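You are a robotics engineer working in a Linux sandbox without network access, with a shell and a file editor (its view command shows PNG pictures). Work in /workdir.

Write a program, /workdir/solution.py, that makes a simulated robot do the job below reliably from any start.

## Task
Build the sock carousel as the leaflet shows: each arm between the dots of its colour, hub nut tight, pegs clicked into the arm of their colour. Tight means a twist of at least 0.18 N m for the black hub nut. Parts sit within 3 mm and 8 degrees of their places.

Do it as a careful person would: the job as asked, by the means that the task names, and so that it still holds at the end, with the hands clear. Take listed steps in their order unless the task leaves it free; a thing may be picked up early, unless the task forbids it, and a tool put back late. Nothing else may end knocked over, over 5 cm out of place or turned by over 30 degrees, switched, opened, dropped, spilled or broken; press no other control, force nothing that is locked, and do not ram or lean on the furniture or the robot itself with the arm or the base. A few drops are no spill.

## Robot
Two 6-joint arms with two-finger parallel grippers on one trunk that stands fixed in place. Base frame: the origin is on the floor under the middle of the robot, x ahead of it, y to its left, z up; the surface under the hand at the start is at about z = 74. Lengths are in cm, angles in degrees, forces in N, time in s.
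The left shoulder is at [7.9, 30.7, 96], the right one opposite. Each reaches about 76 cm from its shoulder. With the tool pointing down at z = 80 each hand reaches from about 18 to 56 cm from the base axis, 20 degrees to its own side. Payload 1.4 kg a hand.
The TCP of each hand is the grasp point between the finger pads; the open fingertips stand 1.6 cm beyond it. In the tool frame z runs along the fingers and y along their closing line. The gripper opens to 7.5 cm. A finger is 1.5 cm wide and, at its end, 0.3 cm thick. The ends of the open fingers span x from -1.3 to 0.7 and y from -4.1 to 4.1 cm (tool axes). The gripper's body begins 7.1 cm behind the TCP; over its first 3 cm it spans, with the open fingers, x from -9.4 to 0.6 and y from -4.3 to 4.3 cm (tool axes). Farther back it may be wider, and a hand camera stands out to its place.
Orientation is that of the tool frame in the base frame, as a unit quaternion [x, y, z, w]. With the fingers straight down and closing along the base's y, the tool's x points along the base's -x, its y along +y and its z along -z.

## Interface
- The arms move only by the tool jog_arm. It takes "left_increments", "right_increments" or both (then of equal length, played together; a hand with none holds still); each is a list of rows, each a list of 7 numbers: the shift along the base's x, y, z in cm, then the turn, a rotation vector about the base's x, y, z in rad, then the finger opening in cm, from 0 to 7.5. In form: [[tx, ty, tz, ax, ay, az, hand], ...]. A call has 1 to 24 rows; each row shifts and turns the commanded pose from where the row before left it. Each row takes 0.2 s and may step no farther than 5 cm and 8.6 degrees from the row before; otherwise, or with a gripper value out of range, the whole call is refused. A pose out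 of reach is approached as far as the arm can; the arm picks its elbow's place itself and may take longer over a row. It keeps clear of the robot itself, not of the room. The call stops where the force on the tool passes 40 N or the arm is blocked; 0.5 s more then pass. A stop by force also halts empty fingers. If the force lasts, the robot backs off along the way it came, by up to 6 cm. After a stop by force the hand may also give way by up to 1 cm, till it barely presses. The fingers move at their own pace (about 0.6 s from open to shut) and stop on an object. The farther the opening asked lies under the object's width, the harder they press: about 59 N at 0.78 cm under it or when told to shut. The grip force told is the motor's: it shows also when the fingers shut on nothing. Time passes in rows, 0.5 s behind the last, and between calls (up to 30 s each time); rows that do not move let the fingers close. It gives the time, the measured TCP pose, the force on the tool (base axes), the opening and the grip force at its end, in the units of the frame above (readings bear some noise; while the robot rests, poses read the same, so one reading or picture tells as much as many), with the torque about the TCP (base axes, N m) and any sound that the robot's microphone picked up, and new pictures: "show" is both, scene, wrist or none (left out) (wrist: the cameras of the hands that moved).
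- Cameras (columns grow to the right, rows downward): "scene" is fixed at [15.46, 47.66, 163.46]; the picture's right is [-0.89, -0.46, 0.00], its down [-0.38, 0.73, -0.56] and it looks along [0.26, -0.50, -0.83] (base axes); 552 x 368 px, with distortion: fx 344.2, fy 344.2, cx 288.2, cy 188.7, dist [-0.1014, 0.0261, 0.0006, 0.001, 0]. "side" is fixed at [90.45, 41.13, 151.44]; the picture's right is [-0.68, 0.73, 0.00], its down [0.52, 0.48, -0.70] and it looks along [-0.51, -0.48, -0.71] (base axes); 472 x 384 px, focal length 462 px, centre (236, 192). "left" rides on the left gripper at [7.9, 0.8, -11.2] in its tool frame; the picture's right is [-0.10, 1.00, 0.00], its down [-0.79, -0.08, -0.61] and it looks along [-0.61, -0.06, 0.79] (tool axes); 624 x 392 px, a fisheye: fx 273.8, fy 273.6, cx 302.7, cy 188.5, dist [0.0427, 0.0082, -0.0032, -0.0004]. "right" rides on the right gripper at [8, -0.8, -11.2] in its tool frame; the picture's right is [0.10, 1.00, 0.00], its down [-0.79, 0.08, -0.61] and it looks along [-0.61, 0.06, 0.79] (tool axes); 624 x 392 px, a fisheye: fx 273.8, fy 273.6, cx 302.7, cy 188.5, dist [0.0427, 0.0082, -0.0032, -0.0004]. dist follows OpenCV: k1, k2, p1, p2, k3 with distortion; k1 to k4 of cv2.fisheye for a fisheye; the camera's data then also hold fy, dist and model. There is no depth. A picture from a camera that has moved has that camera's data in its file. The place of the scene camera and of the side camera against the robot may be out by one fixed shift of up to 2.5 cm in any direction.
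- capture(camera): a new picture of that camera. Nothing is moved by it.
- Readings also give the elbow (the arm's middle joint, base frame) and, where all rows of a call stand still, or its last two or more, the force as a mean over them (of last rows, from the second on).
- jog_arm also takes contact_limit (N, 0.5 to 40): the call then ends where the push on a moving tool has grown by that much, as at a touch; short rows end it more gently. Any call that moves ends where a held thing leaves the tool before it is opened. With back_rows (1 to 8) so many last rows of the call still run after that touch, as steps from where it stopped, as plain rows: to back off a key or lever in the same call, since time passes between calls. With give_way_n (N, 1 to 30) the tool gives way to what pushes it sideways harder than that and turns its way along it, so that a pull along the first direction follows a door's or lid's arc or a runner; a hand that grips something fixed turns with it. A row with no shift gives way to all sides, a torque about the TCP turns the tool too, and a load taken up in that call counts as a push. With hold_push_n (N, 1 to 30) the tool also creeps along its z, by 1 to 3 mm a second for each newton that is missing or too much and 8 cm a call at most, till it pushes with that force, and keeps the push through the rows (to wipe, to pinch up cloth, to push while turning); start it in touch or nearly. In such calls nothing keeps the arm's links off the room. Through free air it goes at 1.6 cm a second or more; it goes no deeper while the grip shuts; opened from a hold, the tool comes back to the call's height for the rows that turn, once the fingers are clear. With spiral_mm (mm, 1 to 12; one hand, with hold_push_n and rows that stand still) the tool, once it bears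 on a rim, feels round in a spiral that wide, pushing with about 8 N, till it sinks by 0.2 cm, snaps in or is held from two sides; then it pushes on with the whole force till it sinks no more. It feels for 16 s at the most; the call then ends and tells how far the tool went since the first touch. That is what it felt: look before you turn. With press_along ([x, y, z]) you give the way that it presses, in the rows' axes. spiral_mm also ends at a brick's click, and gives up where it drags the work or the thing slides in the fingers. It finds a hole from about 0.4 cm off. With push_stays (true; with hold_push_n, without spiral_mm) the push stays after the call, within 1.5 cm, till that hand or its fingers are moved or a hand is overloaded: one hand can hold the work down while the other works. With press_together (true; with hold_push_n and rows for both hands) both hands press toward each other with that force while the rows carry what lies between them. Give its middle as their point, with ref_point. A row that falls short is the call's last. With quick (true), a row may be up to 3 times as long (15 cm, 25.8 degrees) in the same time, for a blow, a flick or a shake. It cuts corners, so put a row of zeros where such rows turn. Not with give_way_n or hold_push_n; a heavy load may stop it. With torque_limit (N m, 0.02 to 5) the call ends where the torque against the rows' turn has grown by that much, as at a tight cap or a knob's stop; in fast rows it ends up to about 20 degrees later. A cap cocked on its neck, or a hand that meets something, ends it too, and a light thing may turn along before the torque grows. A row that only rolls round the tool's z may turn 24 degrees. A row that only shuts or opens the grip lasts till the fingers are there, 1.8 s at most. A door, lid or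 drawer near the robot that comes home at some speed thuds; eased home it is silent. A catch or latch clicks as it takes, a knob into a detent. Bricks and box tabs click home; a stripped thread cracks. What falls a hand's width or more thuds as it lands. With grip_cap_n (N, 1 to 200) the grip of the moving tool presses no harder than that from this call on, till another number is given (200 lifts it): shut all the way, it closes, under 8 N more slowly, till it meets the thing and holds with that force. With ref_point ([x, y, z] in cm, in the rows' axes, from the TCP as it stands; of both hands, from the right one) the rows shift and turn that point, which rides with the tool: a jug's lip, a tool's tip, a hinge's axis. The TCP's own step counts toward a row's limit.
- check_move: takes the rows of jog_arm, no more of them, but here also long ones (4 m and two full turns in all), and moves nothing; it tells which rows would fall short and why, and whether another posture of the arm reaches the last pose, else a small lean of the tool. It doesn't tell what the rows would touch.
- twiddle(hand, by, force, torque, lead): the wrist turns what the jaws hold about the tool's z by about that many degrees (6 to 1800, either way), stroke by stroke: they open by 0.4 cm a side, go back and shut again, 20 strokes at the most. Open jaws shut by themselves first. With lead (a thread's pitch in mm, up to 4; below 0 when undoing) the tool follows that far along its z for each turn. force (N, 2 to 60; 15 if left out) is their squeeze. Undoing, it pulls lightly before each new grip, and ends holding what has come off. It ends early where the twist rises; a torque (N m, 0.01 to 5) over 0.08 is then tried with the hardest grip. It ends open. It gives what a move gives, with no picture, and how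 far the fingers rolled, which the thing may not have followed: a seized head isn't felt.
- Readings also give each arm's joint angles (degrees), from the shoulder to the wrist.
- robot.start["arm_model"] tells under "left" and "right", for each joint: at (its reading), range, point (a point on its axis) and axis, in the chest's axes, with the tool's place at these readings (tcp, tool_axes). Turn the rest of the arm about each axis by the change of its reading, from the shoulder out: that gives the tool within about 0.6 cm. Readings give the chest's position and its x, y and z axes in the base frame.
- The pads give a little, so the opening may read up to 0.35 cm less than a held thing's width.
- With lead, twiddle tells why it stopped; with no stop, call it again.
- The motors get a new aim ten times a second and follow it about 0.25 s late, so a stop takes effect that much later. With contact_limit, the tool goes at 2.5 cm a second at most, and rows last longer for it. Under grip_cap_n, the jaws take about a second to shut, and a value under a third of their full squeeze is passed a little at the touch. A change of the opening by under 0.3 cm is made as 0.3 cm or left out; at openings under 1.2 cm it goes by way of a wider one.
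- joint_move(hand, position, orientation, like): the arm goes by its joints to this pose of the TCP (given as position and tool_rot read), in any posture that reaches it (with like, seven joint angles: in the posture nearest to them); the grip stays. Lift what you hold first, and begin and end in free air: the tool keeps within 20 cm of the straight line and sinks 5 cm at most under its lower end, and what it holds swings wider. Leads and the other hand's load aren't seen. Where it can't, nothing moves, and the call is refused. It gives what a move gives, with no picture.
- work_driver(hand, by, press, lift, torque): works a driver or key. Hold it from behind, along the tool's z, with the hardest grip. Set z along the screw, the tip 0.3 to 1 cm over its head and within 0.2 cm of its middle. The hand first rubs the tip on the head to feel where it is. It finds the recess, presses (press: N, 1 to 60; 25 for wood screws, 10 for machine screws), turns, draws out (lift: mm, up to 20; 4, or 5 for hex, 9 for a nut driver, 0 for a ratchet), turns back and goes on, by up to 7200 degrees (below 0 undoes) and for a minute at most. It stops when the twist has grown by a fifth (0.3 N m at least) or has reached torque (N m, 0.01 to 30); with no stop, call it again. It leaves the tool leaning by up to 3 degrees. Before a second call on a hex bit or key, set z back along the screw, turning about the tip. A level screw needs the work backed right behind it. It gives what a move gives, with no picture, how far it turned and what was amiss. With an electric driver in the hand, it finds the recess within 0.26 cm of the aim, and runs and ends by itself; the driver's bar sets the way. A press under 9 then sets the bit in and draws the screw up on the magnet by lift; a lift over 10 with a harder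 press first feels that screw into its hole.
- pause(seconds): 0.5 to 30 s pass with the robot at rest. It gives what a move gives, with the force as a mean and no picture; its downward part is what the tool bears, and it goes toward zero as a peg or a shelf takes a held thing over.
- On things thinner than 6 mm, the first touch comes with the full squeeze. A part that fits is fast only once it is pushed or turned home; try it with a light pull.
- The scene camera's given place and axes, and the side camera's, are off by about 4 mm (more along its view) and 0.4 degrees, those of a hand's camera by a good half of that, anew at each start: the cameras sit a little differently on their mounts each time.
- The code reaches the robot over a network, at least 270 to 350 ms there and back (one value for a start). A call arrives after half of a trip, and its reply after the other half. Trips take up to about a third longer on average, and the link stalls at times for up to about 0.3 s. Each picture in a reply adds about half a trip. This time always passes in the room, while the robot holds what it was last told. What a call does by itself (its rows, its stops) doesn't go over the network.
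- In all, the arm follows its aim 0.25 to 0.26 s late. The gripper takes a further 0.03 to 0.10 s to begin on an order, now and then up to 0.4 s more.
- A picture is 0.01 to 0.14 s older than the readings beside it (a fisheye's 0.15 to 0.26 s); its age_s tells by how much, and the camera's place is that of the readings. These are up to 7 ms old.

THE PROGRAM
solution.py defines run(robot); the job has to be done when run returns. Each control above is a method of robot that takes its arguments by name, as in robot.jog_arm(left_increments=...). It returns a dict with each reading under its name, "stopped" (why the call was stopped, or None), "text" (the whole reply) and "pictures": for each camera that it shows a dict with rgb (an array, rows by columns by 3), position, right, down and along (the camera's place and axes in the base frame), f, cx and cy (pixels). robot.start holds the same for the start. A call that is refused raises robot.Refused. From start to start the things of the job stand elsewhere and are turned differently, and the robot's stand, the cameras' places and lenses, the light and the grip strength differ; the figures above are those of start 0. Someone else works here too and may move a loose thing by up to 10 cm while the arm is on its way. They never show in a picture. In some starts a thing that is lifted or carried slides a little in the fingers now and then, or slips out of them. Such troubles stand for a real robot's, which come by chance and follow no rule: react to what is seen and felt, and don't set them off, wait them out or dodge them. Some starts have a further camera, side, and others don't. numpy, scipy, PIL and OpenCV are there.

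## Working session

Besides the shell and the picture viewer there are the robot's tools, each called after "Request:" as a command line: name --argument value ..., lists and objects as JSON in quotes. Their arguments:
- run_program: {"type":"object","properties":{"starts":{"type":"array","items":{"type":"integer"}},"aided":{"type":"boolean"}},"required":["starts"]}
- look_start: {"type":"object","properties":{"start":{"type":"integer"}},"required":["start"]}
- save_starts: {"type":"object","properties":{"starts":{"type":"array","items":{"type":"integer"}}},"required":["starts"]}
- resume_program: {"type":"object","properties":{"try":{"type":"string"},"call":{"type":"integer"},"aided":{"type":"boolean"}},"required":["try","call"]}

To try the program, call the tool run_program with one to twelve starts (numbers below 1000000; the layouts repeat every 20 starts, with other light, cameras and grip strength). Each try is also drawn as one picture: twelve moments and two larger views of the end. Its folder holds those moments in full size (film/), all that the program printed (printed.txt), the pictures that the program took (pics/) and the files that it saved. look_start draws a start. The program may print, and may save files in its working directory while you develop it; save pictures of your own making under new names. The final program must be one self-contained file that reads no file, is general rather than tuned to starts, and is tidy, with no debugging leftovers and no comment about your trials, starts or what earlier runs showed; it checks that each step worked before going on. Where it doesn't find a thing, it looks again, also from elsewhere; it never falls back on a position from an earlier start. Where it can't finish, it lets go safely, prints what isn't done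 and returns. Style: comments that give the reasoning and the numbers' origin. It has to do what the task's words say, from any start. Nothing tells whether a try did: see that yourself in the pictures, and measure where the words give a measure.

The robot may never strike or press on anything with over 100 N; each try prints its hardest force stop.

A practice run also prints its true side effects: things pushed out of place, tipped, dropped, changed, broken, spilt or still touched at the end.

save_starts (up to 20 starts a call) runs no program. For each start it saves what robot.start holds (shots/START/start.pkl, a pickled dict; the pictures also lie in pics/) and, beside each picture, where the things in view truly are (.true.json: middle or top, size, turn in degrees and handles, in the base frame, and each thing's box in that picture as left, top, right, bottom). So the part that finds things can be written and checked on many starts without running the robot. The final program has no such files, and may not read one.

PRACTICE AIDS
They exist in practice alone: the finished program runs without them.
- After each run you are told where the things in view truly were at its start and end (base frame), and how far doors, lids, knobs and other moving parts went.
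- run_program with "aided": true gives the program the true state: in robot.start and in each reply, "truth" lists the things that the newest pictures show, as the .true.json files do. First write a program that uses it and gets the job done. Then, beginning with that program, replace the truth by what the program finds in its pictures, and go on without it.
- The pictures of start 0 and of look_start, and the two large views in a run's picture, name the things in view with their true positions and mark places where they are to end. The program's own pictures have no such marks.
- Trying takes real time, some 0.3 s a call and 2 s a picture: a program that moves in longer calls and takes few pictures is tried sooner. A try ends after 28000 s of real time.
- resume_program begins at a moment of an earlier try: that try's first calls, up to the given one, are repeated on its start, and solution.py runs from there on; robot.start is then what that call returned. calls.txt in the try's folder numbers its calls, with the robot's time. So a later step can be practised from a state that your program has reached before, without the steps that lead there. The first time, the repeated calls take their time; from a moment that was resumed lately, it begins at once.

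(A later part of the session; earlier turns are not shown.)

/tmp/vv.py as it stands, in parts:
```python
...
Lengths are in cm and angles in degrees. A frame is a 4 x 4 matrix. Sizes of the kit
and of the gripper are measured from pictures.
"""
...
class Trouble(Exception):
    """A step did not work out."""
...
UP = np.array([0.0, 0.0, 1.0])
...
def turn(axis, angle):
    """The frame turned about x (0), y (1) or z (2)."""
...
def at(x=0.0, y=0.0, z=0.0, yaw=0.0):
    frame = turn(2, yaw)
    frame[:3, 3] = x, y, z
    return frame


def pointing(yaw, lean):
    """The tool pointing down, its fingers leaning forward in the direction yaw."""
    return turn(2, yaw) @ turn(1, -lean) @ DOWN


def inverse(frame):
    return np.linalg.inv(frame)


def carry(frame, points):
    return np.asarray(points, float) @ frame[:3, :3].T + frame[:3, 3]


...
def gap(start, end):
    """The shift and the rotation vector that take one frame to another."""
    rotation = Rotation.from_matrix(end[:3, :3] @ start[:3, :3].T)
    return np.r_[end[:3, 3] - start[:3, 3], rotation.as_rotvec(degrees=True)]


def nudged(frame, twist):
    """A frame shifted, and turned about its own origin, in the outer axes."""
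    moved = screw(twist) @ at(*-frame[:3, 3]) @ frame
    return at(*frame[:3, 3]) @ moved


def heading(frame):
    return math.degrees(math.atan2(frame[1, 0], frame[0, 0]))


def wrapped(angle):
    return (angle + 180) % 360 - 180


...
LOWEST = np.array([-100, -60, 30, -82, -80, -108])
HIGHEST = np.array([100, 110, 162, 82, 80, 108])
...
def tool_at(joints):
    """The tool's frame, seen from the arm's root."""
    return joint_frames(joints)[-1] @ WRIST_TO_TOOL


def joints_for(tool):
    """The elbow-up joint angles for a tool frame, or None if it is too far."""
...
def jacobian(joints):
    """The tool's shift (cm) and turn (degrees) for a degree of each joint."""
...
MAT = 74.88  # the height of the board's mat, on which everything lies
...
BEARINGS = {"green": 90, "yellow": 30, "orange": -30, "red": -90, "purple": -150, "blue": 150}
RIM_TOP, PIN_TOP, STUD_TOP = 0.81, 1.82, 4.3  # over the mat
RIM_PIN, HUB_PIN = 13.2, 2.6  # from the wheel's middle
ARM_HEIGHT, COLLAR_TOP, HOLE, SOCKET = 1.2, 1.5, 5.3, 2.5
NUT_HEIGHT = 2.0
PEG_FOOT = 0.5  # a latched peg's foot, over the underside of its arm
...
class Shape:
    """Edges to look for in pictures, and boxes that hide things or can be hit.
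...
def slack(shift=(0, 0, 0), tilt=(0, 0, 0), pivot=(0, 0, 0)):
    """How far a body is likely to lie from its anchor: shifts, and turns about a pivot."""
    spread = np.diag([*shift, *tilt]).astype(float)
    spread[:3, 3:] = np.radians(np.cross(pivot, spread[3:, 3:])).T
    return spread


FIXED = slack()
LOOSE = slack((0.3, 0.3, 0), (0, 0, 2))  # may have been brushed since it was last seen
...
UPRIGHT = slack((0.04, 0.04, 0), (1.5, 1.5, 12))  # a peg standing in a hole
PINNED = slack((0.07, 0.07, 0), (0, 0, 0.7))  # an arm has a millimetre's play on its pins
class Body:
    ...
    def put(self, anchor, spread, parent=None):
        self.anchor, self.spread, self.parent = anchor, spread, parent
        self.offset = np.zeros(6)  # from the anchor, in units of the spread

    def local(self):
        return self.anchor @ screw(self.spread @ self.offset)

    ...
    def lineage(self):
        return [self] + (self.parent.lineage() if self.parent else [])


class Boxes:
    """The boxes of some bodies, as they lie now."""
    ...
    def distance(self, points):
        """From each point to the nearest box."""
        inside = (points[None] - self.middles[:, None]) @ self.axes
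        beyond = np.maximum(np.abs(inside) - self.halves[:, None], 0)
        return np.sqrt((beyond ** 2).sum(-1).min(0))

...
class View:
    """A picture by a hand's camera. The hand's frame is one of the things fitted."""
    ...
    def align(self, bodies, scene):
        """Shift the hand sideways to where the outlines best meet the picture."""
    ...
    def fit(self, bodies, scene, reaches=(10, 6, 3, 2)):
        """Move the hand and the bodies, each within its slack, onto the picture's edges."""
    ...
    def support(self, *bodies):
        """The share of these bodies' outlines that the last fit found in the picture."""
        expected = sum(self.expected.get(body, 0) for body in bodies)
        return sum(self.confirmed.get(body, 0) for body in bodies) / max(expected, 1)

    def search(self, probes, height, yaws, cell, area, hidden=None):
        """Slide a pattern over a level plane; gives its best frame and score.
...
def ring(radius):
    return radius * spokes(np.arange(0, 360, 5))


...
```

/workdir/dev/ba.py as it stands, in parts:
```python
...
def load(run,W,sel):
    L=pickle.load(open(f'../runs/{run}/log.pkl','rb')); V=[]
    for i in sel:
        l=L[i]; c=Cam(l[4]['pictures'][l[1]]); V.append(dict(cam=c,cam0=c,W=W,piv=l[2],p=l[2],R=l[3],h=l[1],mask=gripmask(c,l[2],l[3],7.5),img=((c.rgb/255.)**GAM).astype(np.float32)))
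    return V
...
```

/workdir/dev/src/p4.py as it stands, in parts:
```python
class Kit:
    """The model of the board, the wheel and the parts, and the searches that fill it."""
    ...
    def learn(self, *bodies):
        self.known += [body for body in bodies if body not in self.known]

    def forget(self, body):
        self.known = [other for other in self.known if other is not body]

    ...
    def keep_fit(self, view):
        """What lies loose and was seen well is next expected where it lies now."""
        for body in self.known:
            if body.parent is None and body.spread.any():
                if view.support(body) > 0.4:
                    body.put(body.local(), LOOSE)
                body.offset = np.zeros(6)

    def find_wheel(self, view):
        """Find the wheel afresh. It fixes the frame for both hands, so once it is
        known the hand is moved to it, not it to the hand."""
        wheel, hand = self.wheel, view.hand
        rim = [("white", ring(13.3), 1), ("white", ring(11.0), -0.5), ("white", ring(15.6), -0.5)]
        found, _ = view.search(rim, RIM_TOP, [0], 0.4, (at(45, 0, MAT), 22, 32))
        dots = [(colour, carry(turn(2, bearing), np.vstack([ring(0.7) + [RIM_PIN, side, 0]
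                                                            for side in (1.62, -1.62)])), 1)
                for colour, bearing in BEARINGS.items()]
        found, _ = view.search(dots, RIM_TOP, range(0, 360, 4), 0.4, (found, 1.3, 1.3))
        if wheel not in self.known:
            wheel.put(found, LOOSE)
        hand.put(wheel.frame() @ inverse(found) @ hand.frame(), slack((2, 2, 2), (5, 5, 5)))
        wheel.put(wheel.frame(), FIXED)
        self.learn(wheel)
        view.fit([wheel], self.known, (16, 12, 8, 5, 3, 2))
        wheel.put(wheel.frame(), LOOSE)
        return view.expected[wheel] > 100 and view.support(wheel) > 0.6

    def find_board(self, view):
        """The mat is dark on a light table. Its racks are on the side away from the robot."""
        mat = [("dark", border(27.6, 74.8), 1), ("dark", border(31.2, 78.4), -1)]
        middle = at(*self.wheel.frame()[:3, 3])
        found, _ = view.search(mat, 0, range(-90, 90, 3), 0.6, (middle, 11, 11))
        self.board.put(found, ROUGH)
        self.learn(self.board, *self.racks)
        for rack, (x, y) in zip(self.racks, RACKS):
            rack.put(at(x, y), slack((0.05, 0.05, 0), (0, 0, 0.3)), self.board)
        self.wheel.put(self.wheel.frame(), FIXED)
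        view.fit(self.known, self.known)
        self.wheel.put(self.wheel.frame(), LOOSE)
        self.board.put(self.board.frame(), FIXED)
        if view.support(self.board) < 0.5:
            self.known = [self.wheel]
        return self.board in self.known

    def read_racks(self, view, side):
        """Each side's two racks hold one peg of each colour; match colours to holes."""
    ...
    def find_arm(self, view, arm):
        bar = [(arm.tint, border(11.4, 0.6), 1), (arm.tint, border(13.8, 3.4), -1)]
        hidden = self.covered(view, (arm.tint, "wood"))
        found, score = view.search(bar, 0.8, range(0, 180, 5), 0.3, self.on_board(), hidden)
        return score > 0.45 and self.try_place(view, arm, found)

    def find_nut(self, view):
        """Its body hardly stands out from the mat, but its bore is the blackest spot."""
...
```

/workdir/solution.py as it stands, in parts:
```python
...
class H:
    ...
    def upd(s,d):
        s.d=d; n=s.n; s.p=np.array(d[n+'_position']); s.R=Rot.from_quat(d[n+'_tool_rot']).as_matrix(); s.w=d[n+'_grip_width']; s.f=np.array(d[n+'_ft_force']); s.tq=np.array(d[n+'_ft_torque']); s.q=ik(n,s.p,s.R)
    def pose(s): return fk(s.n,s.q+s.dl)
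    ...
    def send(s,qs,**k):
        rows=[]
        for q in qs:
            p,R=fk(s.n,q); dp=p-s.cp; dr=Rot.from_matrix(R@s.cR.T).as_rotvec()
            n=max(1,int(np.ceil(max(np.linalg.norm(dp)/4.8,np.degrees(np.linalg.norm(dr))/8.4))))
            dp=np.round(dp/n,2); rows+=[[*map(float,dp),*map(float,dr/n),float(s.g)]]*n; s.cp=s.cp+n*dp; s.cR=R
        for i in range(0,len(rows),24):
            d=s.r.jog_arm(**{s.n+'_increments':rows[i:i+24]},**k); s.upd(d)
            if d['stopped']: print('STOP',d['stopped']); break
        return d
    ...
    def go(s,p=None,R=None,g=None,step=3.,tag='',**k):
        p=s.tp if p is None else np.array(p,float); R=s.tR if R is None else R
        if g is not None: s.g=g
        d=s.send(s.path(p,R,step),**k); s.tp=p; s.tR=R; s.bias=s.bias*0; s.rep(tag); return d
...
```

View /tmp/a.png

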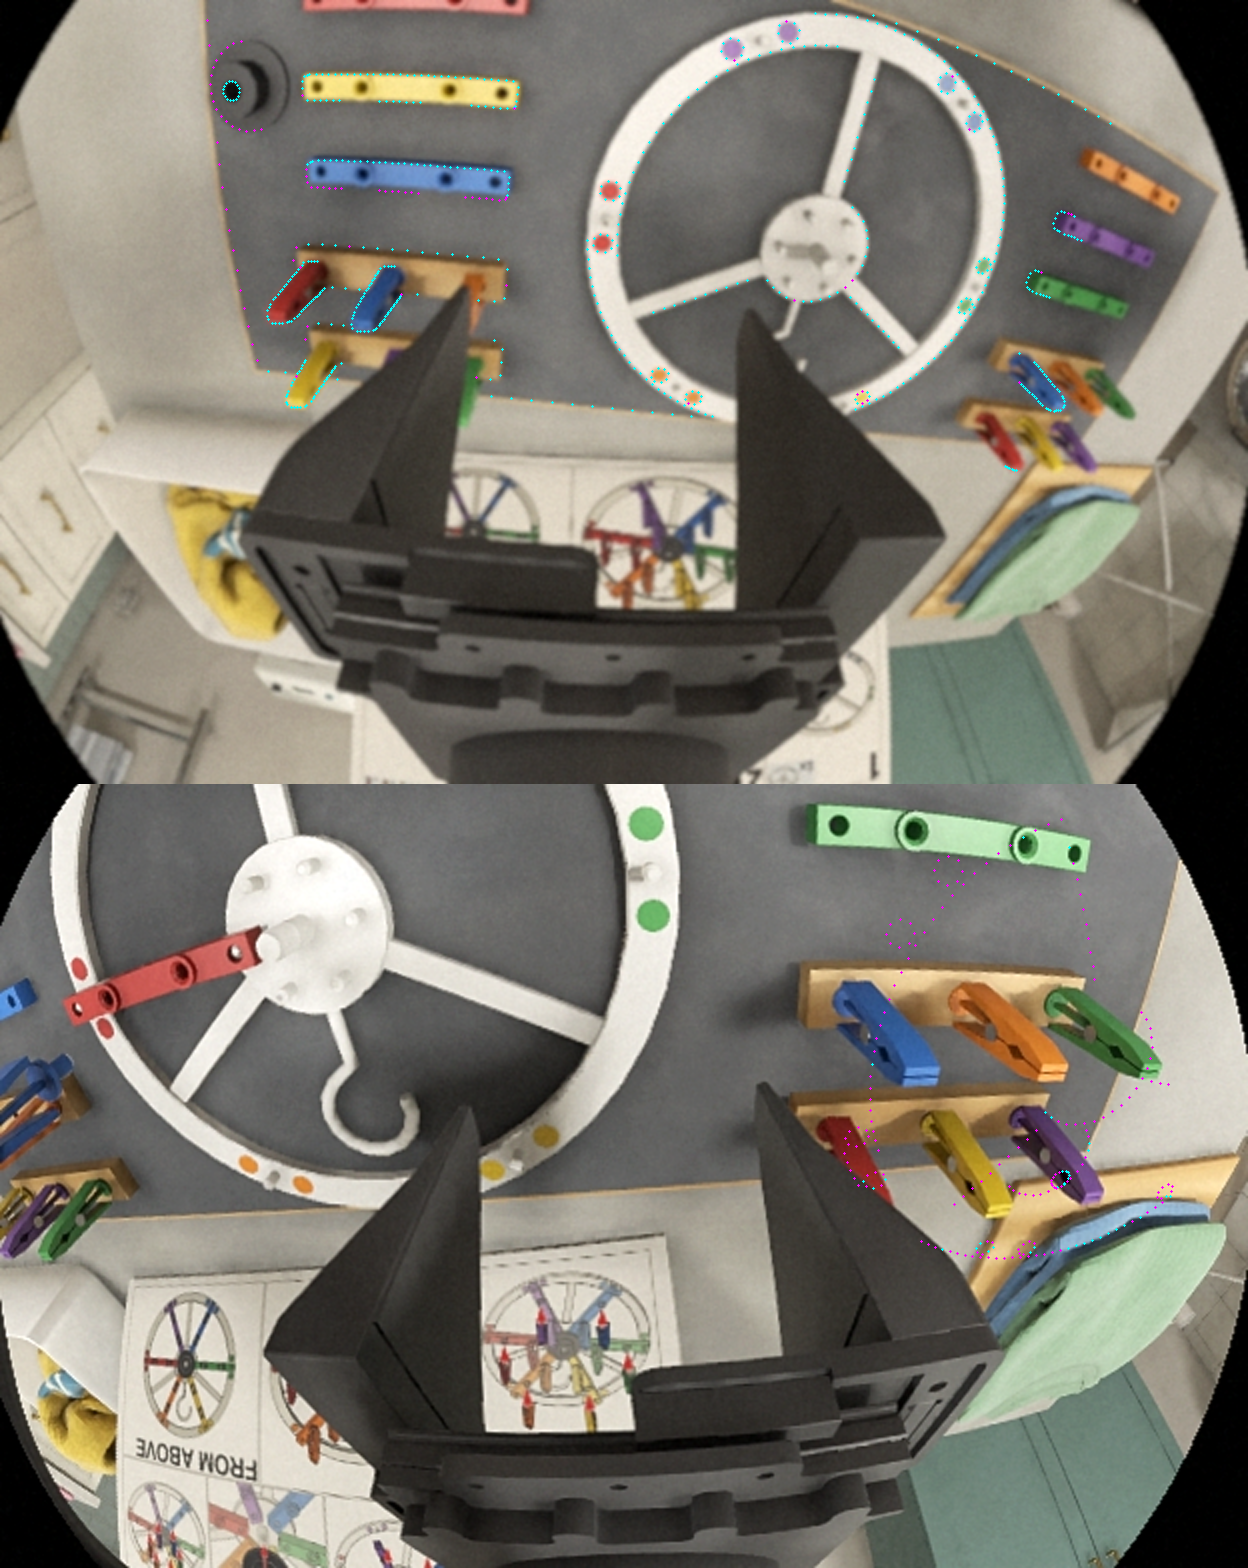

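```bash
cd /workdir/dev/src
python - <<'E'
s=open('p4.py').read()
a=s.index('    def find_wheel'); b=s.index('    def find_board')
s=s[:a]+'''    def find_wheel(self, view):
        """Find the wheel afresh. It fixes the frame for both hands, so once it is
        known the hand is moved to it, not it to the hand."""
        wheel, hand = self.wheel, view.hand
        rim = [("white", ring(13.3), 1), ("white", ring(11.2), -0.5), ("white", ring(15.4), -0.5)]
        dots = [(colour, carry(turn(2, bearing), np.vstack([ring(0.5) + [RIM_PIN, side, 0]
                                                            for side in (1.62, -1.62)])), 1)
                for colour, bearing in BEARINGS.items()]
        # The hand's true tilt is up to 6 degrees off its reading, which warps the rim.
        believed, guesses = hand.frame(), []
        for twist in itertools.product([0], [0], (-2, 0, 2), (-4, 0, 4), (-4, 0, 4), [0]):
            hand.put(nudged(believed, twist), FIXED)
            guesses.append((*view.search(rim, RIM_TOP, [0], 0.5, (at(45, 0, MAT), 20, 28)),
                            hand.frame()))
        for found, _, guess in sorted(guesses, key=lambda entry: -entry[1])[:4]:
            hand.put(guess, FIXED)
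            found, _ = view.search(dots, RIM_TOP, range(0, 360, 4), 0.4, (found, 1.3, 1.3))
            wheel.put(wheel.frame() if wheel in self.known else found, FIXED)
            hand.put(wheel.frame() @ inverse(found) @ guess, slack((2, 2, 2), (5, 5, 5)))
            view.fit([wheel], self.known or [wheel], (16, 12, 8, 5, 3, 2))
            wheel.put(wheel.frame(), LOOSE)
            if view.expected[wheel] > 100 and view.support(wheel) > 0.7:
                self.learn(wheel)
                return True
        hand.put(believed, FIXED)
        return False

'''+s[b:]
open('p4.py','w').write(s)
E
cat > p5.py <<'E'
# ------------------------------------------------------------------------- motion

# How far each joint trails its aim, going up and going down, from friction (measured).
LAG_UP = np.array([0.45, 1.35, 1.0, 1.9, 0.85, 0.65])
LAG_DOWN = np.array([0.45, 1.6, 1.1, 1.05, 0.85, 0.65])
STIFFNESS = np.array([80, 80, 80, 10, 10, 10])  # N m per radian (measured)
WANDER = slack((1, 1, 1), (2, 2, 2))  # how far the hand may be from where it is believed
RUN_UP = 2.5  # the length of a settling stroke


def gripper_balls(opening):
    """Balls (x, y, z, radius) that fill the gripper, its camera and its wrist."""
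    balls = []
    # Slices of a finger: z, thickness, front x, back x.
    for z, thick, front, back in ((1.45, 0.3, 0.6, -1.0), (0.3, 0.55, 0.6, -1.8),
                                  (-1, 0.8, 0.6, -2.7), (-2.5, 1.4, 0.6, -3.6),
                                  (-4.3, 2.2, 0.6, -4.7)):
        for x in np.linspace(front - thick / 2, back + thick / 2, 3):
            balls += [(x, side * (opening + thick) / 2, z, thick / 2) for side in (1, -1)]
    balls += itertools.product((-0.5, -3, -6, -8.3), (-3.8, -1.3, 1.3, 3.8), (-7.3, -10), [1.2])
    balls += [(8.8, y, -12.4, 2.0) for y in (-0.8, 0.8)]  # the hands mirror each other
    balls += [(x, 0, -12.6, 1.2) for x in (2, 4, 6)] + [(-4.4, 0, z, 4.0) for z in (-14, -19)]
    return np.array(balls)


def body_balls(body):
    """Balls along the longest side of a part's boxes, in the part's own frame."""
    balls = []
    for box, half in zip(body.shape.boxes, body.shape.halves):
        radius, longest = np.sort(half)[1], np.argmax(half)
        span = half[longest] - radius
        for along in np.linspace(-span, span, 1 + math.ceil(span / 0.7)):
            balls.append((*carry(box, along * np.eye(3)[longest]), min(radius, 1.5)))
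    return np.array(balls)


class Hand(Body):
    """One arm. As a body, it is the tool's true frame as far as that is known."""

    def __init__(self, robot, name):
        super().__init__(name + " hand", "dark", Shape())
        self.robot, self.name = robot, name
        self.side = 1 if name == "left" else -1
        self.root = at(*(np.round(robot.start["chest position"]) + [6, 30 * self.side, 0]))
        # The true frame is that of the read joints plus six angle errors, then shifted.
        self.errors = np.zeros(9)
        self.doubt = np.diag([2.0] + [3.0] * 5 + [1.5] * 3) ** 2
        self.read(robot.start)
        self.aim, self.opening = self.reading, min(self.width, 7.5)
        self.joints_seen, self.lag = self.joints, np.zeros(6)
        self.held, self.parked = None, False

    def read(self, reply):
        self.reply = reply
        self.reading = at(*reply[self.name + "_position"])
        self.reading[:3, :3] = Rotation.from_quat(reply[self.name + "_tool_rot"]).as_matrix()
        self.joints = joints_for(inverse(self.root) @ self.reading)
        self.width = reply[self.name + "_grip_width"]
        self.put(self.frame_at(self.joints), WANDER)

    def frame_at(self, joints):
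        return at(*self.errors[6:]) @ self.root @ tool_at(joints + self.errors[:6])

    def solve(self, frame):
        """The joint readings that put the tool at a true frame; None if there are none."""
        joints = joints_for(inverse(at(*self.errors[6:]) @ self.root) @ frame)
        if joints is None:
            return None
        joints = joints - self.errors[:6]
        return joints if (LOWEST < joints).all() and (joints < HIGHEST).all() else None

    def reach(self, frame):
        joints = self.solve(frame)
        if joints is None:
            raise Trouble(f"the {self} cannot reach its aim")
        return joints

    def calibrate(self):
        """Explain the frame that a picture gave by the errors (a Kalman filter step).
        The errors change with posture, by about a degree across the board."""
        seen, before = self.frame(), self.errors
        moved = min(np.abs(self.joints - self.joints_seen).max(), 80)
        self.doubt += np.diag([0.15 + 0.012 * moved] * 6 + [0.03 + 0.003 * moved] * 3) ** 2
        for _ in range(4):
            effect = np.hstack([jacobian(self.joints + self.errors[:6]), np.eye(6, 3)])
            gain = self.doubt @ effect.T @ inverse(effect @ self.doubt @ effect.T + 1e-4 * np.eye(6))
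            miss = gap(self.frame_at(self.joints), seen)
            self.errors = before + gain @ (miss + effect @ (self.errors - before))
        self.doubt = (np.eye(9) - gain @ effect) @ self.doubt
        self.joints_seen = self.joints
        self.put(self.frame_at(self.joints), WANDER)

    def picture(self):
        return View(self.robot.capture(camera=self.name)["pictures"][self.name], self)

    def aimed_joints(self):
        return joints_for(inverse(self.root) @ self.aim)

    def send(self, path):
        """Aim at these joint angles, one row each. Tells whether a snap was heard."""
        rows, heard = [], False
        for joints in path:
            goal = self.root @ tool_at(joints)
            step = gap(self.aim, goal)
            count = max(1, math.ceil(np.linalg.norm(step[:3]) / 4.8),
                        math.ceil(np.linalg.norm(step[3:]) / 8.4))  # a row's limits
            shift = np.round(step[:3] / count, 2)  # the robot rounds likewise
            row = [*shift, *np.radians(step[3:] / count), self.opening]
            rows += count * [[float(number) for number in row]]
            goal[:3, 3] = self.aim[:3, 3] + count * shift
            self.aim = goal
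        for first in range(0, len(rows), 24):
            reply = self.robot.jog_arm(**{self.name + "_increments": rows[first:first + 24]})
            self.read(reply)
            heard |= "snap" in reply["text"]
            if reply["stopped"]:
                self.aim, self.lag = self.reading, np.zeros(6)
                raise Trouble(f"the {self} was stopped: {reply['stopped']}")
        return heard

    def follow(self, path):
        """Move through these joint angles, each aim leading by the friction's lag."""
        aims, last = [], self.joints
        for joints in path:
            step, last = joints - last, joints
            self.lag = np.where(step > 0.1, LAG_UP, np.where(step < -0.1, -LAG_DOWN, self.lag))
            aims.append(joints + self.lag)
        self.send(aims)

    def relax(self):
        """Aim at where the arm is, so that it neither pushes nor springs when it lets go."""
        self.lag = np.zeros(6)
        self.send([self.joints])

    def set_opening(self, opening):
        self.opening = opening
        self.send([self.aimed_joints()] * 2)

    def balls(self):
        balls = gripper_balls(self.width)
        if self.held:
            part = body_balls(self.held)
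            part[:, :3] = carry(self.held.local(), part[:, :3])
            balls = np.vstack([balls, part])
        return balls

    def raised(self, frame, height):
        """The joints for a frame lifted to a height. The reach shrinks with height, so
        the tool leans outward as far as it must."""
        lifted = at(z=height - frame[2, 3]) @ frame
        out = lifted[:3, 3] - self.root[:3, 3]
        axis = np.cross(out, UP) / np.linalg.norm(out[:2])
        for lean in range(0, 41, 2):
            joints = self.solve(nudged(lifted, np.r_[0, 0, 0, lean * axis]))
            if joints is not None and (joints[2] > 38 or height <= frame[2, 3]):
                return joints
        return None

    def climb(self, frame, height):
        """The path straight up from a frame to a height; None if it is out of reach."""
        count = max(math.ceil((height - frame[2, 3]) / 1.5), 0)
        path = [self.raised(frame, z) for z in np.linspace(frame[2, 3], height, count + 1)]
        return None if any(joints is None for joints in path) else path

    def sweep(self, start, end, pace=3.5):
        """A path on which all joints turn evenly; pace is in cm a row."""
        step = gap(self.frame_at(start), self.frame_at(end))
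        length = max(np.linalg.norm(step[:3]), np.linalg.norm(step[3:]) / 2)
        count = math.ceil(length / pace) + 2
        share = np.linspace(0, 1, count + 1)[1:]
        share -= 0.6 * np.sin(2 * np.pi * share) / (2 * np.pi)  # a gentle start and end
        return list(start + np.outer(share, end - start))

    def stroke(self, goal, way, bias):
        """Come down on a frame so that friction holds each joint back by a known amount:
        all first back off against their way, then creep along it."""
        line = [self.reach(at(z=z) @ goal) for z in np.linspace(RUN_UP, 0, 9)]
        lag = np.where(way > 0, LAG_UP, -LAG_DOWN)
        back = line[0] - lag - way + bias
        self.lag = lag + bias
        self.send([(self.aimed_joints() + back) / 2, back, back, line[0] + bias]
                  + [joints + self.lag for joints in line])
        return line[-1] - self.joints

    def descent(self, depth):
        """The aims that go on straight down from the present aim."""
        frame, aimed = self.frame(), self.aimed_joints()
        depths = np.linspace(0, depth, 2 + int(abs(depth) / 0.3))[1:]
        return [aimed + self.reach(at(z=-down) @ frame) - self.joints for down in depths]

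    def push_offset(self, force):
        """By how much the aim must lie beyond the joints for a plain downward force."""
        levers = np.degrees(jacobian(self.joints + self.errors[:6])[2]) / 100
        return np.degrees(-force * levers / STIFFNESS)


E
cat > p6.py <<'E'
# ------------------------------------------------------------------------ the job

class Kind:
    """How a kind of part is handled. Heights are over the part's own origin."""

    def __init__(self, grip, top, opening, widths, marks, in_hand):
        self.grip, self.top = grip, top  # where the TCP goes, and what the fingers pass
        self.opening, self.widths = opening, widths  # to come with; read when it is held
        self.marks = np.array(marks, float)  # the points that have to meet their places
        self.in_hand = slack(*in_hand, pivot=grip * UP)


KINDS = {
    # The fingertips stand 1.6 beyond the TCP, so they stop 0.4 over the mat or flange.
    "arm": Kind(2.0, COLLAR_TOP, 3.4, (1.0, 1.6), [(HOLE, 0, 0), (-HOLE, 0, 0)],
                ((0.15, 0.15, 0.06), (1.5, 1.5, 1.5))),
    "peg": Kind(5.6, 7.2, 3.2, (0.8, 1.4), [(0, 0, 0)], ((0.12, 0.1, 0.05), (1.5, 2, 2))),
    "nut": Kind(2.25, NUT_HEIGHT, 5.4, (2.8, 3.6), [(0, 0, 0)], ((0.15, 0.15, 0.06), (0, 0, 0))),
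}


def strain(joints):
    """A cost for postures near the joints' limits, where the arm steers worst."""
    excess = [60 - joints[2], abs(joints[3]) - 65, abs(joints[4]) - 45, abs(joints[5]) - 85]
    return (np.maximum(excess, 0) ** 2).sum() / 25


class Builder:
    def __init__(self, robot):
        self.robot, self.kit = robot, Kit()
        self.hands = [Hand(robot, "right"), Hand(robot, "left")]
        self.fitted = []

    # -- getting about

    def clearance(self, frames, balls, ignore=()):
        """The least room between balls on the tool, at any of these frames, and the scene."""
        points = np.vstack([carry(frame, balls[:, :3]) for frame in frames])
        kit = self.kit
        bodies = [b for b in kit.known if b not in ignore and b.lineage()[-1] not in self.hands]
        room = Boxes(bodies).distance(points) if bodies else np.full(len(points), np.inf)
        if kit.board in kit.known:
            # The leaflet stands 4 cm or more beyond the board and leans away from it.
            x, _, z = carry(inverse(kit.board.frame()), points).T
            room = np.minimum(room, 18.0 + 0.2 * z - x)
        return (room - np.tile(balls[:, 3], len(frames))).min()

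    def route(self, hand, start, goal, balls):
        """Up, across and down, as low as is safe: a part that slips out falls least."""
        best, floor = (-np.inf, None), max(start[2, 3], goal[2, 3])
        for height in floor + np.arange(0, 16, 1.5):
            up, down = hand.climb(start, height), hand.climb(goal, height)
            if up is None or down is None:
                continue
            across = hand.sweep(up[-1], down[-1], pace=1.2)
            room = self.clearance([hand.frame_at(joints) for joints in across], balls)
            if room > best[0]:
                across = hand.sweep(up[-1], down[-1])
                best = room, up[1:] + up[-1:] + across + down[::-1]
            if room > 2.0:  # the arm may stray or sag by over a centimetre on its way
                break
        return best

    def travel(self, hand, goal):
        for other in self.hands:
            if other is not hand:
                self.park(other)
        room, path = self.route(hand, hand.frame(), goal, hand.balls())
        if room < 0.5:
            raise Trouble(f"no clear way for the {hand}")
        hand.parked = False
        hand.follow(path)

    def park(self, hand):
        """Out of the other hand's way, and clear of the work."""
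        if hand.parked:
            return
        goal = at(25, 44 * hand.side, MAT + 21) @ pointing(25 * hand.side, 0)
        room, path = self.route(hand, hand.frame(), goal, hand.balls())
        if room < 0.5:
            raise Trouble(f"no clear way for the {hand}")
        hand.follow(path)
        hand.parked = True

    # -- looking

    def look(self, hand):
        """Take a picture, and correct the hand's frame and the model by it."""
        kit, view = self.kit, hand.picture()
        standing = [body for body in kit.known if body is not hand.held]
        view.align(standing, kit.known)
        view.fit(kit.known, kit.known)
        if view.support(*standing) < 0.45:
            hand.put(hand.frame_at(hand.joints), WANDER)
            raise Trouble(f"the {hand}'s picture does not fit the model")
        kit.keep_fit(view)
        hand.calibrate()
        return view

    def survey(self, hand):
        """Look over the board from one place after another, till the hand knows where it
        is and the parts on its side are found."""
        kit, side = self.kit, hand.side
        pegs = kit.pegs[:6] if side < 0 else kit.pegs[6:]
        hand.opening = 7.5
        located = False
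        for x, y, yaw, lean in ((34, 10, -10, 20), (33, 28, 0, 20), (32, 18, 20, 28),
                                (33, 36, -20, 12), (31, 2, -30, 8)):
            self.travel(hand, at(x, y * side, MAT + 24) @ pointing(yaw * side, lean))
            view = hand.picture()
            if not kit.find_wheel(view) if not located else False:
                continue
            if kit.board not in kit.known and not kit.find_board(view):
                continue
            if located:
                view.align(kit.known, kit.known)
            view.fit(kit.known, kit.known)
            kit.keep_fit(view)
            hand.calibrate()
            located = True
            kit.read_racks(view, side)
            for arm in kit.arms.values():
                if arm not in kit.known:
                    kit.find_arm(view, arm)
            if kit.nut not in kit.known:
                kit.find_nut(view)
            wanted = pegs + ([*kit.arms.values(), kit.nut] if hand is self.hands[-1] else [])
            if all(part in kit.known for part in wanted):
                return
        if not located:
            raise Trouble(f"the {hand}'s camera does not find the wheel and the board")

    # -- planning

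    def grasps(self, part):
        """Tool frames in the part's frame, each with a cost."""
        kind = KINDS[part.kind]
        yaws = range(0, 360, 30) if part.kind == "nut" else (0, 180)
        leans = [0] if part.kind == "nut" else range(-15, 51, 5)
        for yaw, lean in itertools.product(yaws, leans):
            yield at(z=kind.grip) @ pointing(yaw, lean), abs(lean - 5) + max(lean - 30, 0)

    def plan(self, part, goals):
        """The cheapest (cost, hand, grasp, goal) that takes a part to one of the goals."""
        kind = KINDS[part.kind]
        balls = gripper_balls(kind.opening)
        over = at(z=kind.top - kind.grip + 2.2 + RUN_UP)
        options = []
        for hand, (grasp, cost) in itertools.product(self.hands, self.grasps(part)):
            pick = part.frame() @ grasp
            ends = hand.solve(pick), hand.solve(over @ pick)
            if any(joints is None for joints in ends):
                continue
            cost += strain(ends[1])
            for goal in goals:
                ends = [hand.solve(at(z=z) @ goal @ grasp) for z in (0, 2 + RUN_UP)]
                if all(joints is not None for joints in ends):
                    twist = 0.05 * (abs(ends[0][4]) + abs(ends[0][5]))
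                    options.append((cost + strain(ends[1]) + twist, hand, grasp, goal))
        best = None
        for cost, hand, grasp, goal in sorted(options, key=lambda option: option[0]):
            if best and cost > best[0]:
                break
            frames = [at(z=z) @ frame @ grasp for frame in (part.frame(), goal) for z in (0.8, 3)]
            room = self.clearance(frames, balls, [part])
            cost += 25 * max(1.1 - room, 0)
            if room > 0.25 and (not best or cost < best[0]):
                best = cost, hand, grasp, goal
        return best

    # -- fine moves

    def settle(self, hand, goal, marks, tolerance, watch):
        """Come down on goal(), again and again, till the marks (points on the tool) lie
        over their places within the tolerance. The goal follows what the pictures show."""
        def miss():
            return np.linalg.norm((carry(goal(), marks) - carry(hand.frame(), marks))[:, :2],
                                  axis=1).max()

        descent = hand.reach(goal()) - hand.reach(at(z=RUN_UP) @ goal())
        way, bias = np.where(descent < -0.05, -1, 1), np.zeros(6)
        for count in range(12):
            # A stroke scatters by most of a millimetre, so the bias is a running mean.
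            bias = bias + hand.stroke(goal(), way, bias) / min(count + 1, 2.5)
            allowed = tolerance * (1 + 0.1 * count)
            if count == 0 or miss() < allowed:
                watch(self.look(hand))
                if miss() < allowed:
                    return
        raise Trouble(f"the {hand} does not settle")

    def pick(self, hand, part, grasp):
        kind = KINDS[part.kind]
        hover = kind.top - kind.grip + 2.2  # the fingertips 0.6 over the part

        def watch(view):
            if view.support(part) < (0.25 if part.kind == "nut" else 0.5):
                self.kit.forget(part)
                raise Trouble(f"the {part} is not where it was")

        def goal(height=hover):
            return at(z=height) @ part.frame() @ grasp

        hand.opening = kind.opening
        self.travel(hand, goal(hover + RUN_UP + 1))
        watch(self.look(hand))
        self.settle(hand, goal, [(1, 0, 1), (-1, 0, 1)], 0.25, watch)
        hand.send(hand.descent(hand.frame()[2, 3] - goal(0)[2, 3]))
        hand.set_opening(0)
        if not kind.widths[0] < hand.width < kind.widths[1]:
            raise Trouble(f"the {part} is not between the fingers")
        # Seen while it still stands on its support, the part's height in the hand is known.
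        part.put(part.frame(), slack((0.2, 0.2, 0.02), (1.5, 1.5, 3), kind.grip * UP))
        self.look(hand)
        part.put(inverse(hand.frame()) @ part.frame(), kind.in_hand, hand)
        hand.held = part
        hand.follow(hand.climb(hand.frame(), hand.frame()[2, 3] + 3)[1:])

    def bring(self, hand, place, hover, tolerance):
        """Carry the held part to hover over place(), a frame that follows the wheel."""
        part = hand.held

        def watch(view):
            if view.support(part) < (0.25 if part.kind == "nut" else 0.5):
                raise Trouble(f"the {part} has moved in the fingers")

        def goal(height=hover):
            return at(z=height) @ place() @ inverse(part.local())

        self.travel(hand, goal(hover + RUN_UP + 1))
        watch(self.look(hand))
        self.settle(hand, goal, carry(part.local(), KINDS[part.kind].marks), tolerance, watch)

    def let_go(self, hand):
        part = hand.held
        part.put(part.frame(), LOOSE)
        hand.relax()
        hand.set_opening(KINDS[part.kind].opening)
        hand.held = None

    def withdraw(self, hand, rise):
        """Up and away. It ends going down, as the joints' play is taken up that way."""
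        frame = hand.frame()
        path = hand.climb(frame, frame[2, 3] + rise)
        hand.follow(path[1:])

    def fit_arm(self, arm):
        wheel = self.kit.wheel
        seats = [turn(2, BEARINGS[arm.tint]) @ at((RIM_PIN + HUB_PIN) / 2, 0, RIM_TOP, yaw)
                 for yaw in (0, 180)]
        goals = [wheel.frame() @ seat for seat in seats]
        plan = self.plan(arm, goals)
        if not plan:
            raise Trouble(f"no way to take the {arm} to its pins")
        _, hand, grasp, goal = plan
        seat = inverse(wheel.frame()) @ goal
        self.pick(hand, arm, grasp)
        for _ in range(5):
            self.bring(hand, lambda: wheel.frame() @ seat, PIN_TOP - RIM_TOP + 0.5, 0.08)
            height = (inverse(wheel.frame() @ seat) @ arm.frame())[2, 3]
            hand.send(hand.descent(height + 0.3))
            self.look(hand)
            ends = carry(inverse(wheel.frame() @ seat) @ arm.frame(), KINDS["arm"].marks)
            if ends[:, 2].max() < 0.55:
                break
            self.withdraw(hand, 3)
        else:
            raise Trouble(f"the {arm} does not go onto its pins")
        self.let_go(hand)
        arm.put(seat, slack((0.1, 0.1, 0.3), (2, 3, 1)), wheel)
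        self.withdraw(hand, 4)
        view = self.look(hand)
        ends = carry(inverse(seat) @ arm.local(), KINDS["arm"].marks)
        if view.support(arm) < 0.5 or ends[:, 2].max() > 0.3:
            raise Trouble(f"the {arm} does not lie on its pins")
        arm.put(seat, PINNED, wheel)
        self.fitted.append(arm)

    def socket(self, colour, inner):
        """The frame of a latched peg, on its arm."""
        arm = self.kit.arms[colour]
        outward = np.sign(arm.anchor[:3, 3] @ arm.anchor[:3, 0])
        return at((-SOCKET if inner else SOCKET) * outward, 0, PEG_FOOT)

    def plan_peg(self, peg, inner):
        socket = self.kit.arms[peg.tint].frame() @ self.socket(peg.tint, inner)
        return self.plan(peg, [socket @ turn(2, yaw) for yaw in range(0, 360, 15)])

    def fit_peg(self, peg, inner):
        arm = self.kit.arms[peg.tint]
        plan = self.plan_peg(peg, inner)
        if not plan:
            raise Trouble(f"no way to take a {peg} to its socket")
        _, hand, grasp, goal = plan
        seat = inverse(arm.frame()) @ goal
        self.pick(hand, peg, grasp)
        for _ in range(4):
            self.bring(hand, lambda: arm.frame() @ seat, COLLAR_TOP - PEG_FOOT + 0.5, 0.1)
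            height = (inverse(arm.frame() @ seat) @ peg.frame())[2, 3]
            if self.press_peg(hand, height):
                break
            hand.relax()
            self.withdraw(hand, 3)
        else:
            raise Trouble(f"a {peg} does not click")
        self.let_go(hand)
        peg.put(seat, UPRIGHT, arm)
        self.withdraw(hand, 4.5)
        self.fitted.append(peg)

    def press_peg(self, hand, height):
        snapped = hand.send(hand.descent(height))
        aimed, offset = hand.aimed_joints(), hand.push_offset(1)
        self.look(hand)
        force = 0
        while not snapped and force < 32:
            snapped = hand.send([aimed + offset * (force + more) for more in (1, 2, 3, 4)])
            force += 4
        self.look(hand)
        if force:
            hand.send([aimed + offset * less for less in np.linspace(force, 0, 5)[1:]])
        return snapped

    def build(self):
        kit = self.kit
        for hand in self.hands:
            self.survey(hand)
        for arm in kit.arms.values():
            for _ in range(3):
                try:
                    while arm not in kit.known:
                        self.survey(self.hands[1])
                    self.fit_arm(arm)
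                    break
                except Trouble as trouble:
                    print(trouble)
                    if arm in kit.known:
                        raise


def run(robot):
    builder = Builder(robot)
    try:
        builder.build()
    except Trouble as trouble:
        print("Not finished:", trouble)
E
cat > ../tail.py <<'E'


# ======================= development only =======================
import pickle, base64, zlib, time, traceback, re, functools
np.set_printoptions(precision=2, suppress=True, linewidth=200)
DEV = dict(log=[], calls=0, pics=0, truth=None, t=0, texts=[])
def _bodies(b):
    k = b.kit
    return [k.wheel, k.board, *k.racks, *k.arms.values(), *k.pegs, k.nut, *b.hands]
def snapshot(b):
    B = _bodies(b); ix = lambda x: None if x is None else B.index(x)
    skip = ('robot', 'shape', 'parent', 'held', 'reply')
    return dict(bodies=[({k: (v.copy() if hasattr(v, 'copy') else v) for k, v in x.__dict__.items() if k not in skip}, ix(x.parent), ix(getattr(x, 'held', None))) for x in B],
                known=[ix(x) for x in b.kit.known], fitted=[ix(x) for x in b.fitted],
                extra={k: v for k, v in b.__dict__.items() if k not in ('robot', 'kit', 'hands', 'fitted') and isinstance(v, (np.ndarray, float, int))})
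def restore(b, s):
    B = _bodies(b)
    for x, (d, p, h) in zip(B, s['bodies']):
        x.__dict__.update({k: (v.copy() if hasattr(v, 'copy') else v) for k, v in d.items()}); x.parent = None if p is None else B[p]
        if isinstance(x, Hand): x.held = None if h is None else B[h]
    b.kit.known = [B[i] for i in s['known']]; b.fitted = [B[i] for i in s['fitted']]; b.__dict__.update(s.get('extra', {}))
class _Spy:
    def __init__(s, r): s.r = r; s.start = r.start; s.Refused = r.Refused
    def __getattr__(s, n):
        f = getattr(s.r, n)
        def g(**k):
            d = f(**k); DEV['calls'] += 1; DEV['t'] = d.get('time', DEV['t'])
            if d.get('truth'): DEV['truth'] = d['truth']
            x = [l for l in d['text'].split('\n') if l and not re.match(r'time:|(left|right)_(position|tool_rot|ft_force|ft_torque|grip_width|grip_force|joint angles|elbow):|chest |(right|left) joints allow|truth', l)]
            if x and n != 'capture': P('  TEXT', x)
            if n == 'capture':
                DEV['pics'] += 1; p = dict(d['pictures'][k['camera']]); p['rgb'] = cv2.imencode('.png', p['rgb'])[1].tobytes()
                DEV['log'].append(dict(n=DEV['pics'], call=DEV['calls'], hand=k['camera'], pic=p, state=snapshot(DEV['b']), truth=d.get('truth'), where=[f.name for f in traceback.extract_stack()[:-1] if f.name not in ('w', 'picture')][-3:]))
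            return d
        return g
def P(*a): print(f"[{DEV['calls']:4d} {DEV['t']:6.1f}]", *a)
def hook(cls, name, before=None, after=None):
    f = getattr(cls, name, None)
    if f is None: return
    def w(s, *a, **k):
        if before: before(s, *a, **k)
        r = f(s, *a, **k)
        if after: after(r, s, *a, **k)
        return r
    setattr(cls, name, w)
def _truth(b, part):
    T = [t for t in DEV['log'][-1]['truth'] or [] if t['name'].startswith(part.tint + (' car' if part.kind == 'arm' else ' swi'))]
    if not T: return ''
    c = carry(part.frame(), [0, 0, .72 if part.kind == 'arm' else 3.6]) + DEV.get('shift', 0)
    t = min(T, key=lambda t: np.linalg.norm(np.array(t['centre']) - c))
    return f"true {t['centre']} yaw {t['yaw']} tilt {t['tilt']} est-true {c - t['centre']} {wrapped(2 * (heading(part.frame()) - t['yaw'])) / 2:.1f}"
def _after_look(v, b, hand, *a, **k):
    w = b.kit.wheel; s = ''
    part = hand.held or DEV.get('part')
    if part: s = f"{part} {v.confirmed.get(part)}/{v.expected.get(part)} off {part.spread @ part.offset} " + _truth(b, part)
    P(f"  look{DEV['pics']} {hand.name[0]} sup {v.support(*b.kit.known):.2f} corr {gap(DEV['before'], hand.frame())} wheel {w.frame()[:2, 3]} {heading(w.frame()):.1f} {v.confirmed.get(w)}/{v.expected.get(w)}", s)
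def _check(b, *a, **k):
    DEV.setdefault('checks', {})[DEV['calls']] = snapshot(b); DEV['part'] = a[0] if a and isinstance(a[0], Body) else None; P('==== STEP', *map(str, a))
def _plan(b, hand, part, grasp):
    DEV['part'] = part; P('  pick', hand.name, part, 'lean %.0f' % math.degrees(math.asin(np.clip(grasp[2, 0], -1, 1)) * -1), hand.solve(part.frame() @ grasp))
def _after_survey(r, b, hand):
    k = b.kit; P('survey', hand.name, hand.errors, 'known', len(k.known), 'board', k.board.frame()[:3, 3], heading(k.board.frame()))
    T = [(t, p) for l in DEV['log'] for t in l['truth'] or [] for p in k.pegs if p in k.known and t['name'].startswith(p.tint + ' swi')]
    D = [np.array(t['centre']) - carry(p.frame(), [0, 0, 3.6]) for t, p in T]; D = [d for d in D if np.linalg.norm(d) < 8]
    if D: DEV['shift'] = np.mean(D, 0) * [1, 1, 0]; P('  shift', DEV['shift'], np.std(D, 0))
hook(Builder, 'look', lambda b, h, *a, **k: DEV.update(before=h.frame()), _after_look)
hook(Builder, 'survey', None, _after_survey)
hook(Builder, 'pick', _plan)
for _n in ('fit_arm', 'fit_peg', 'fit_nut', 'tighten'): hook(Builder, _n, _check)
hook(Builder, 'settle', None, lambda r, b, h, goal, *a, **k: P('  settled', gap(goal(), h.frame()), 'q', h.joints, 'lag', h.lag))
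hook(Hand, 'stroke', None, lambda r, h, goal, *a: P('    stroke', gap(goal, h.frame())))
hook(Hand, 'set_opening', None, lambda r, h, o: P('  width', h.width))
hook(Builder, 'route', None, lambda r, b, h, s, g, *a: P('  route room %.1f rows %d top %.1f' % (r[0], len(r[1] or []), max([h.frame_at(j)[2, 3] for j in r[1] or []] + [0]))))
_init = Builder.__init__
def _new(s, r): _init(s, r); DEV['b'] = s
Builder.__init__ = _new
_run = run
def dump(): pickle.dump(dict(log=DEV['log'], checks=DEV.get('checks'), shift=DEV.get('shift'), last=snapshot(DEV['b']), calls=DEV['calls']), open('log.pkl', 'wb'))
def run(robot):
    try:
        if 'EXPERIMENT' in globals():
            b = Builder(_Spy(robot))
            if 'STATE' in globals():
                s, DEV['shift'], DEV['calls'] = pickle.loads(zlib.decompress(base64.b64decode(STATE))); restore(b, s)
            EXPERIMENT(b)
        else: _run(_Spy(robot))
    except Exception: print(traceback.format_exc())
    finally:
        dump(); P('cpu', time.process_time(), 'pics', DEV['pics'])
        if 'QUIET' not in globals(): print('.\n' * 45)
E
cat > ../mk.sh <<'E'
#!/bin/bash
# mk.sh [experiment.py [run call]] : builds the development solution
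cd /workdir/dev
cat src/p[1-9].py > sol.py
cat sol.py tail.py $1 > soldev.py
cp soldev.py ../solution.py
if [ -n "$2" ]; then python - "$2" "$3" >> ../solution.py <<'P'
import pickle,sys,zlib,base64
L=pickle.load(open(f'/workdir/runs/{sys.argv[1]}/log.pkl','rb')); c=int(sys.argv[2])
s=L['checks'][c] if L['checks'] and c in L['checks'] else L['last'] if c==L['calls'] else [l['state'] for l in L['log'] if l['call']==c][0]
print('STATE=',repr(base64.b64encode(zlib.compress(pickle.dumps((s,L['shift'] if L['shift'] is not None else 0,c)))).decode()))
P
fi
python -m py_compile ../solution.py
E
chmod +x ../mk.sh; cd ..; cat > x1.py <<'E'
def EXPERIMENT(b):
    for hand in b.hands: b.survey(hand)
    print([str(x) for x in b.kit.known])
E
./mk.sh x1.py; cat src/p[1-4].py > /tmp/vv.py; python /tmp/t2.py | tail -12; tail -30 ../runs/014_start5/printed.txt | head -5; ls ../runs/014_start5; head ../runs/013_start9/calls.txt
```

```text
[('wheel', 253, 265), ('board', 28, 43), ('rack', 21, 25), ('rack', 0, 0), ('rack', 9, 11), ('rack', 0, 0), ('blue peg', 37, 38), ('orange peg', 0, 0), ('green peg', 0, 0), ('red peg', 6, 6), ('yellow peg', 0, 0), ('purple peg', 0, 0), ('red peg', 47, 48), ('blue peg', 47, 48), ('yellow peg', 37, 37), ('green arm', 13, 14), ('yellow arm', 60, 61), ('orange arm', 17, 17), ('purple arm', 16, 17), ('blue arm', 37, 61), ('nut', 16, 34)] 2.6366002559661865
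view 0.07093405723571777
True 0.8922155688622755 [38.5  -5.4  74.88] 4.0 0.7009627819061279
True 0.6585365853658537 [np.float64(0.5833333333333334), np.float64(0.6176470588235294), np.float64(0.68), np.float64(0.7096774193548387)] [38.41 -5.15 74.88] 3.6339021944420007 0.985236644744873
green arm True 0.9298245614035088 [-1.47 24.78  0.  ] 1.1969566345214844
yellow arm False 0.0 [-38.01   7.57 -74.88] 1.4079468250274658
orange arm False 0.0 [-38.01   7.57 -74.88] 1.6272165775299072
red arm True 0.9555555555555556 [ 0.36 -9.22  0.  ] 1.8616187572479248
purple arm False 0.0 [-38.01   7.57 -74.88] 2.0864415168762207
blue arm False 0.38095238095238093 [21.02 46.16  0.  ] 2.315803050994873
True 0.35714285714285715 [ 12.49 -29.31   0.  ] 2.372960329055786
[('wheel', 147, 161), ('board', 25, 30), ('rack', 5, 12), ('rack', 17, 21), ('rack', 16, 16), ('rack', 14, 16), ('blue peg', 47, 48), ('orange peg', 27, 27), ('green peg', 45, 47), ('red peg', 22, 23), ('yellow peg', 33, 37), ('purple peg', 34, 48), ('green peg', 35, 42), ('green arm', 52, 57), ('red arm', 43, 45), ('nut', 3, 9)] 2.45835018157959
r  at [ 37.71 -11.89  95.74] err [-0.29  0.11 -0.26] [ 0.08  0.73 -0.16] w 7.49 f [-5.3 -5.5 -2.6] [ 0.06 -0.08 -0.07] dq [-0.19 -1.25  1.05 -1.45 -0.41 -1.02] None t 3.5 
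a pre8 [ 1  1  1 -1  1  1] mean [-0.23 -0.13 -0.04  0.02 -0.01  0.18  0.38  0.   -0.15] 
      sd [0.04 0.04 0.05 0.06 0.16 0.15 0.1  0.05 0.08] cont [-0.01  0.   -0.74] [0.05 0.04 0.05]
a diag6 [ 1  1  1 -1  1  1] mean [-0.24 -0.16 -0.14  0.09  0.14  0.23  0.35 -0.2  -0.2 ] 
      sd [0.07 0.06 0.12 0.09 0.17 0.34 0.24 0.11 0.1 ] cont [ 0.04  0.08 -0.61] [0.09 0.06 0.18]
calls.txt
film
film.png
pics
printed.txt
rec.pkl
solution.py
1 3.1 s jog_arm
2 3.4 s capture
3 5.7 s jog_arm
4 6.0 s capture
5 9.9 s jog_arm
6 10.2 s capture
7 14.0 s jog_arm
8 14.4 s capture
9 18.2 s jog_arm
10 18.6 s capture
```

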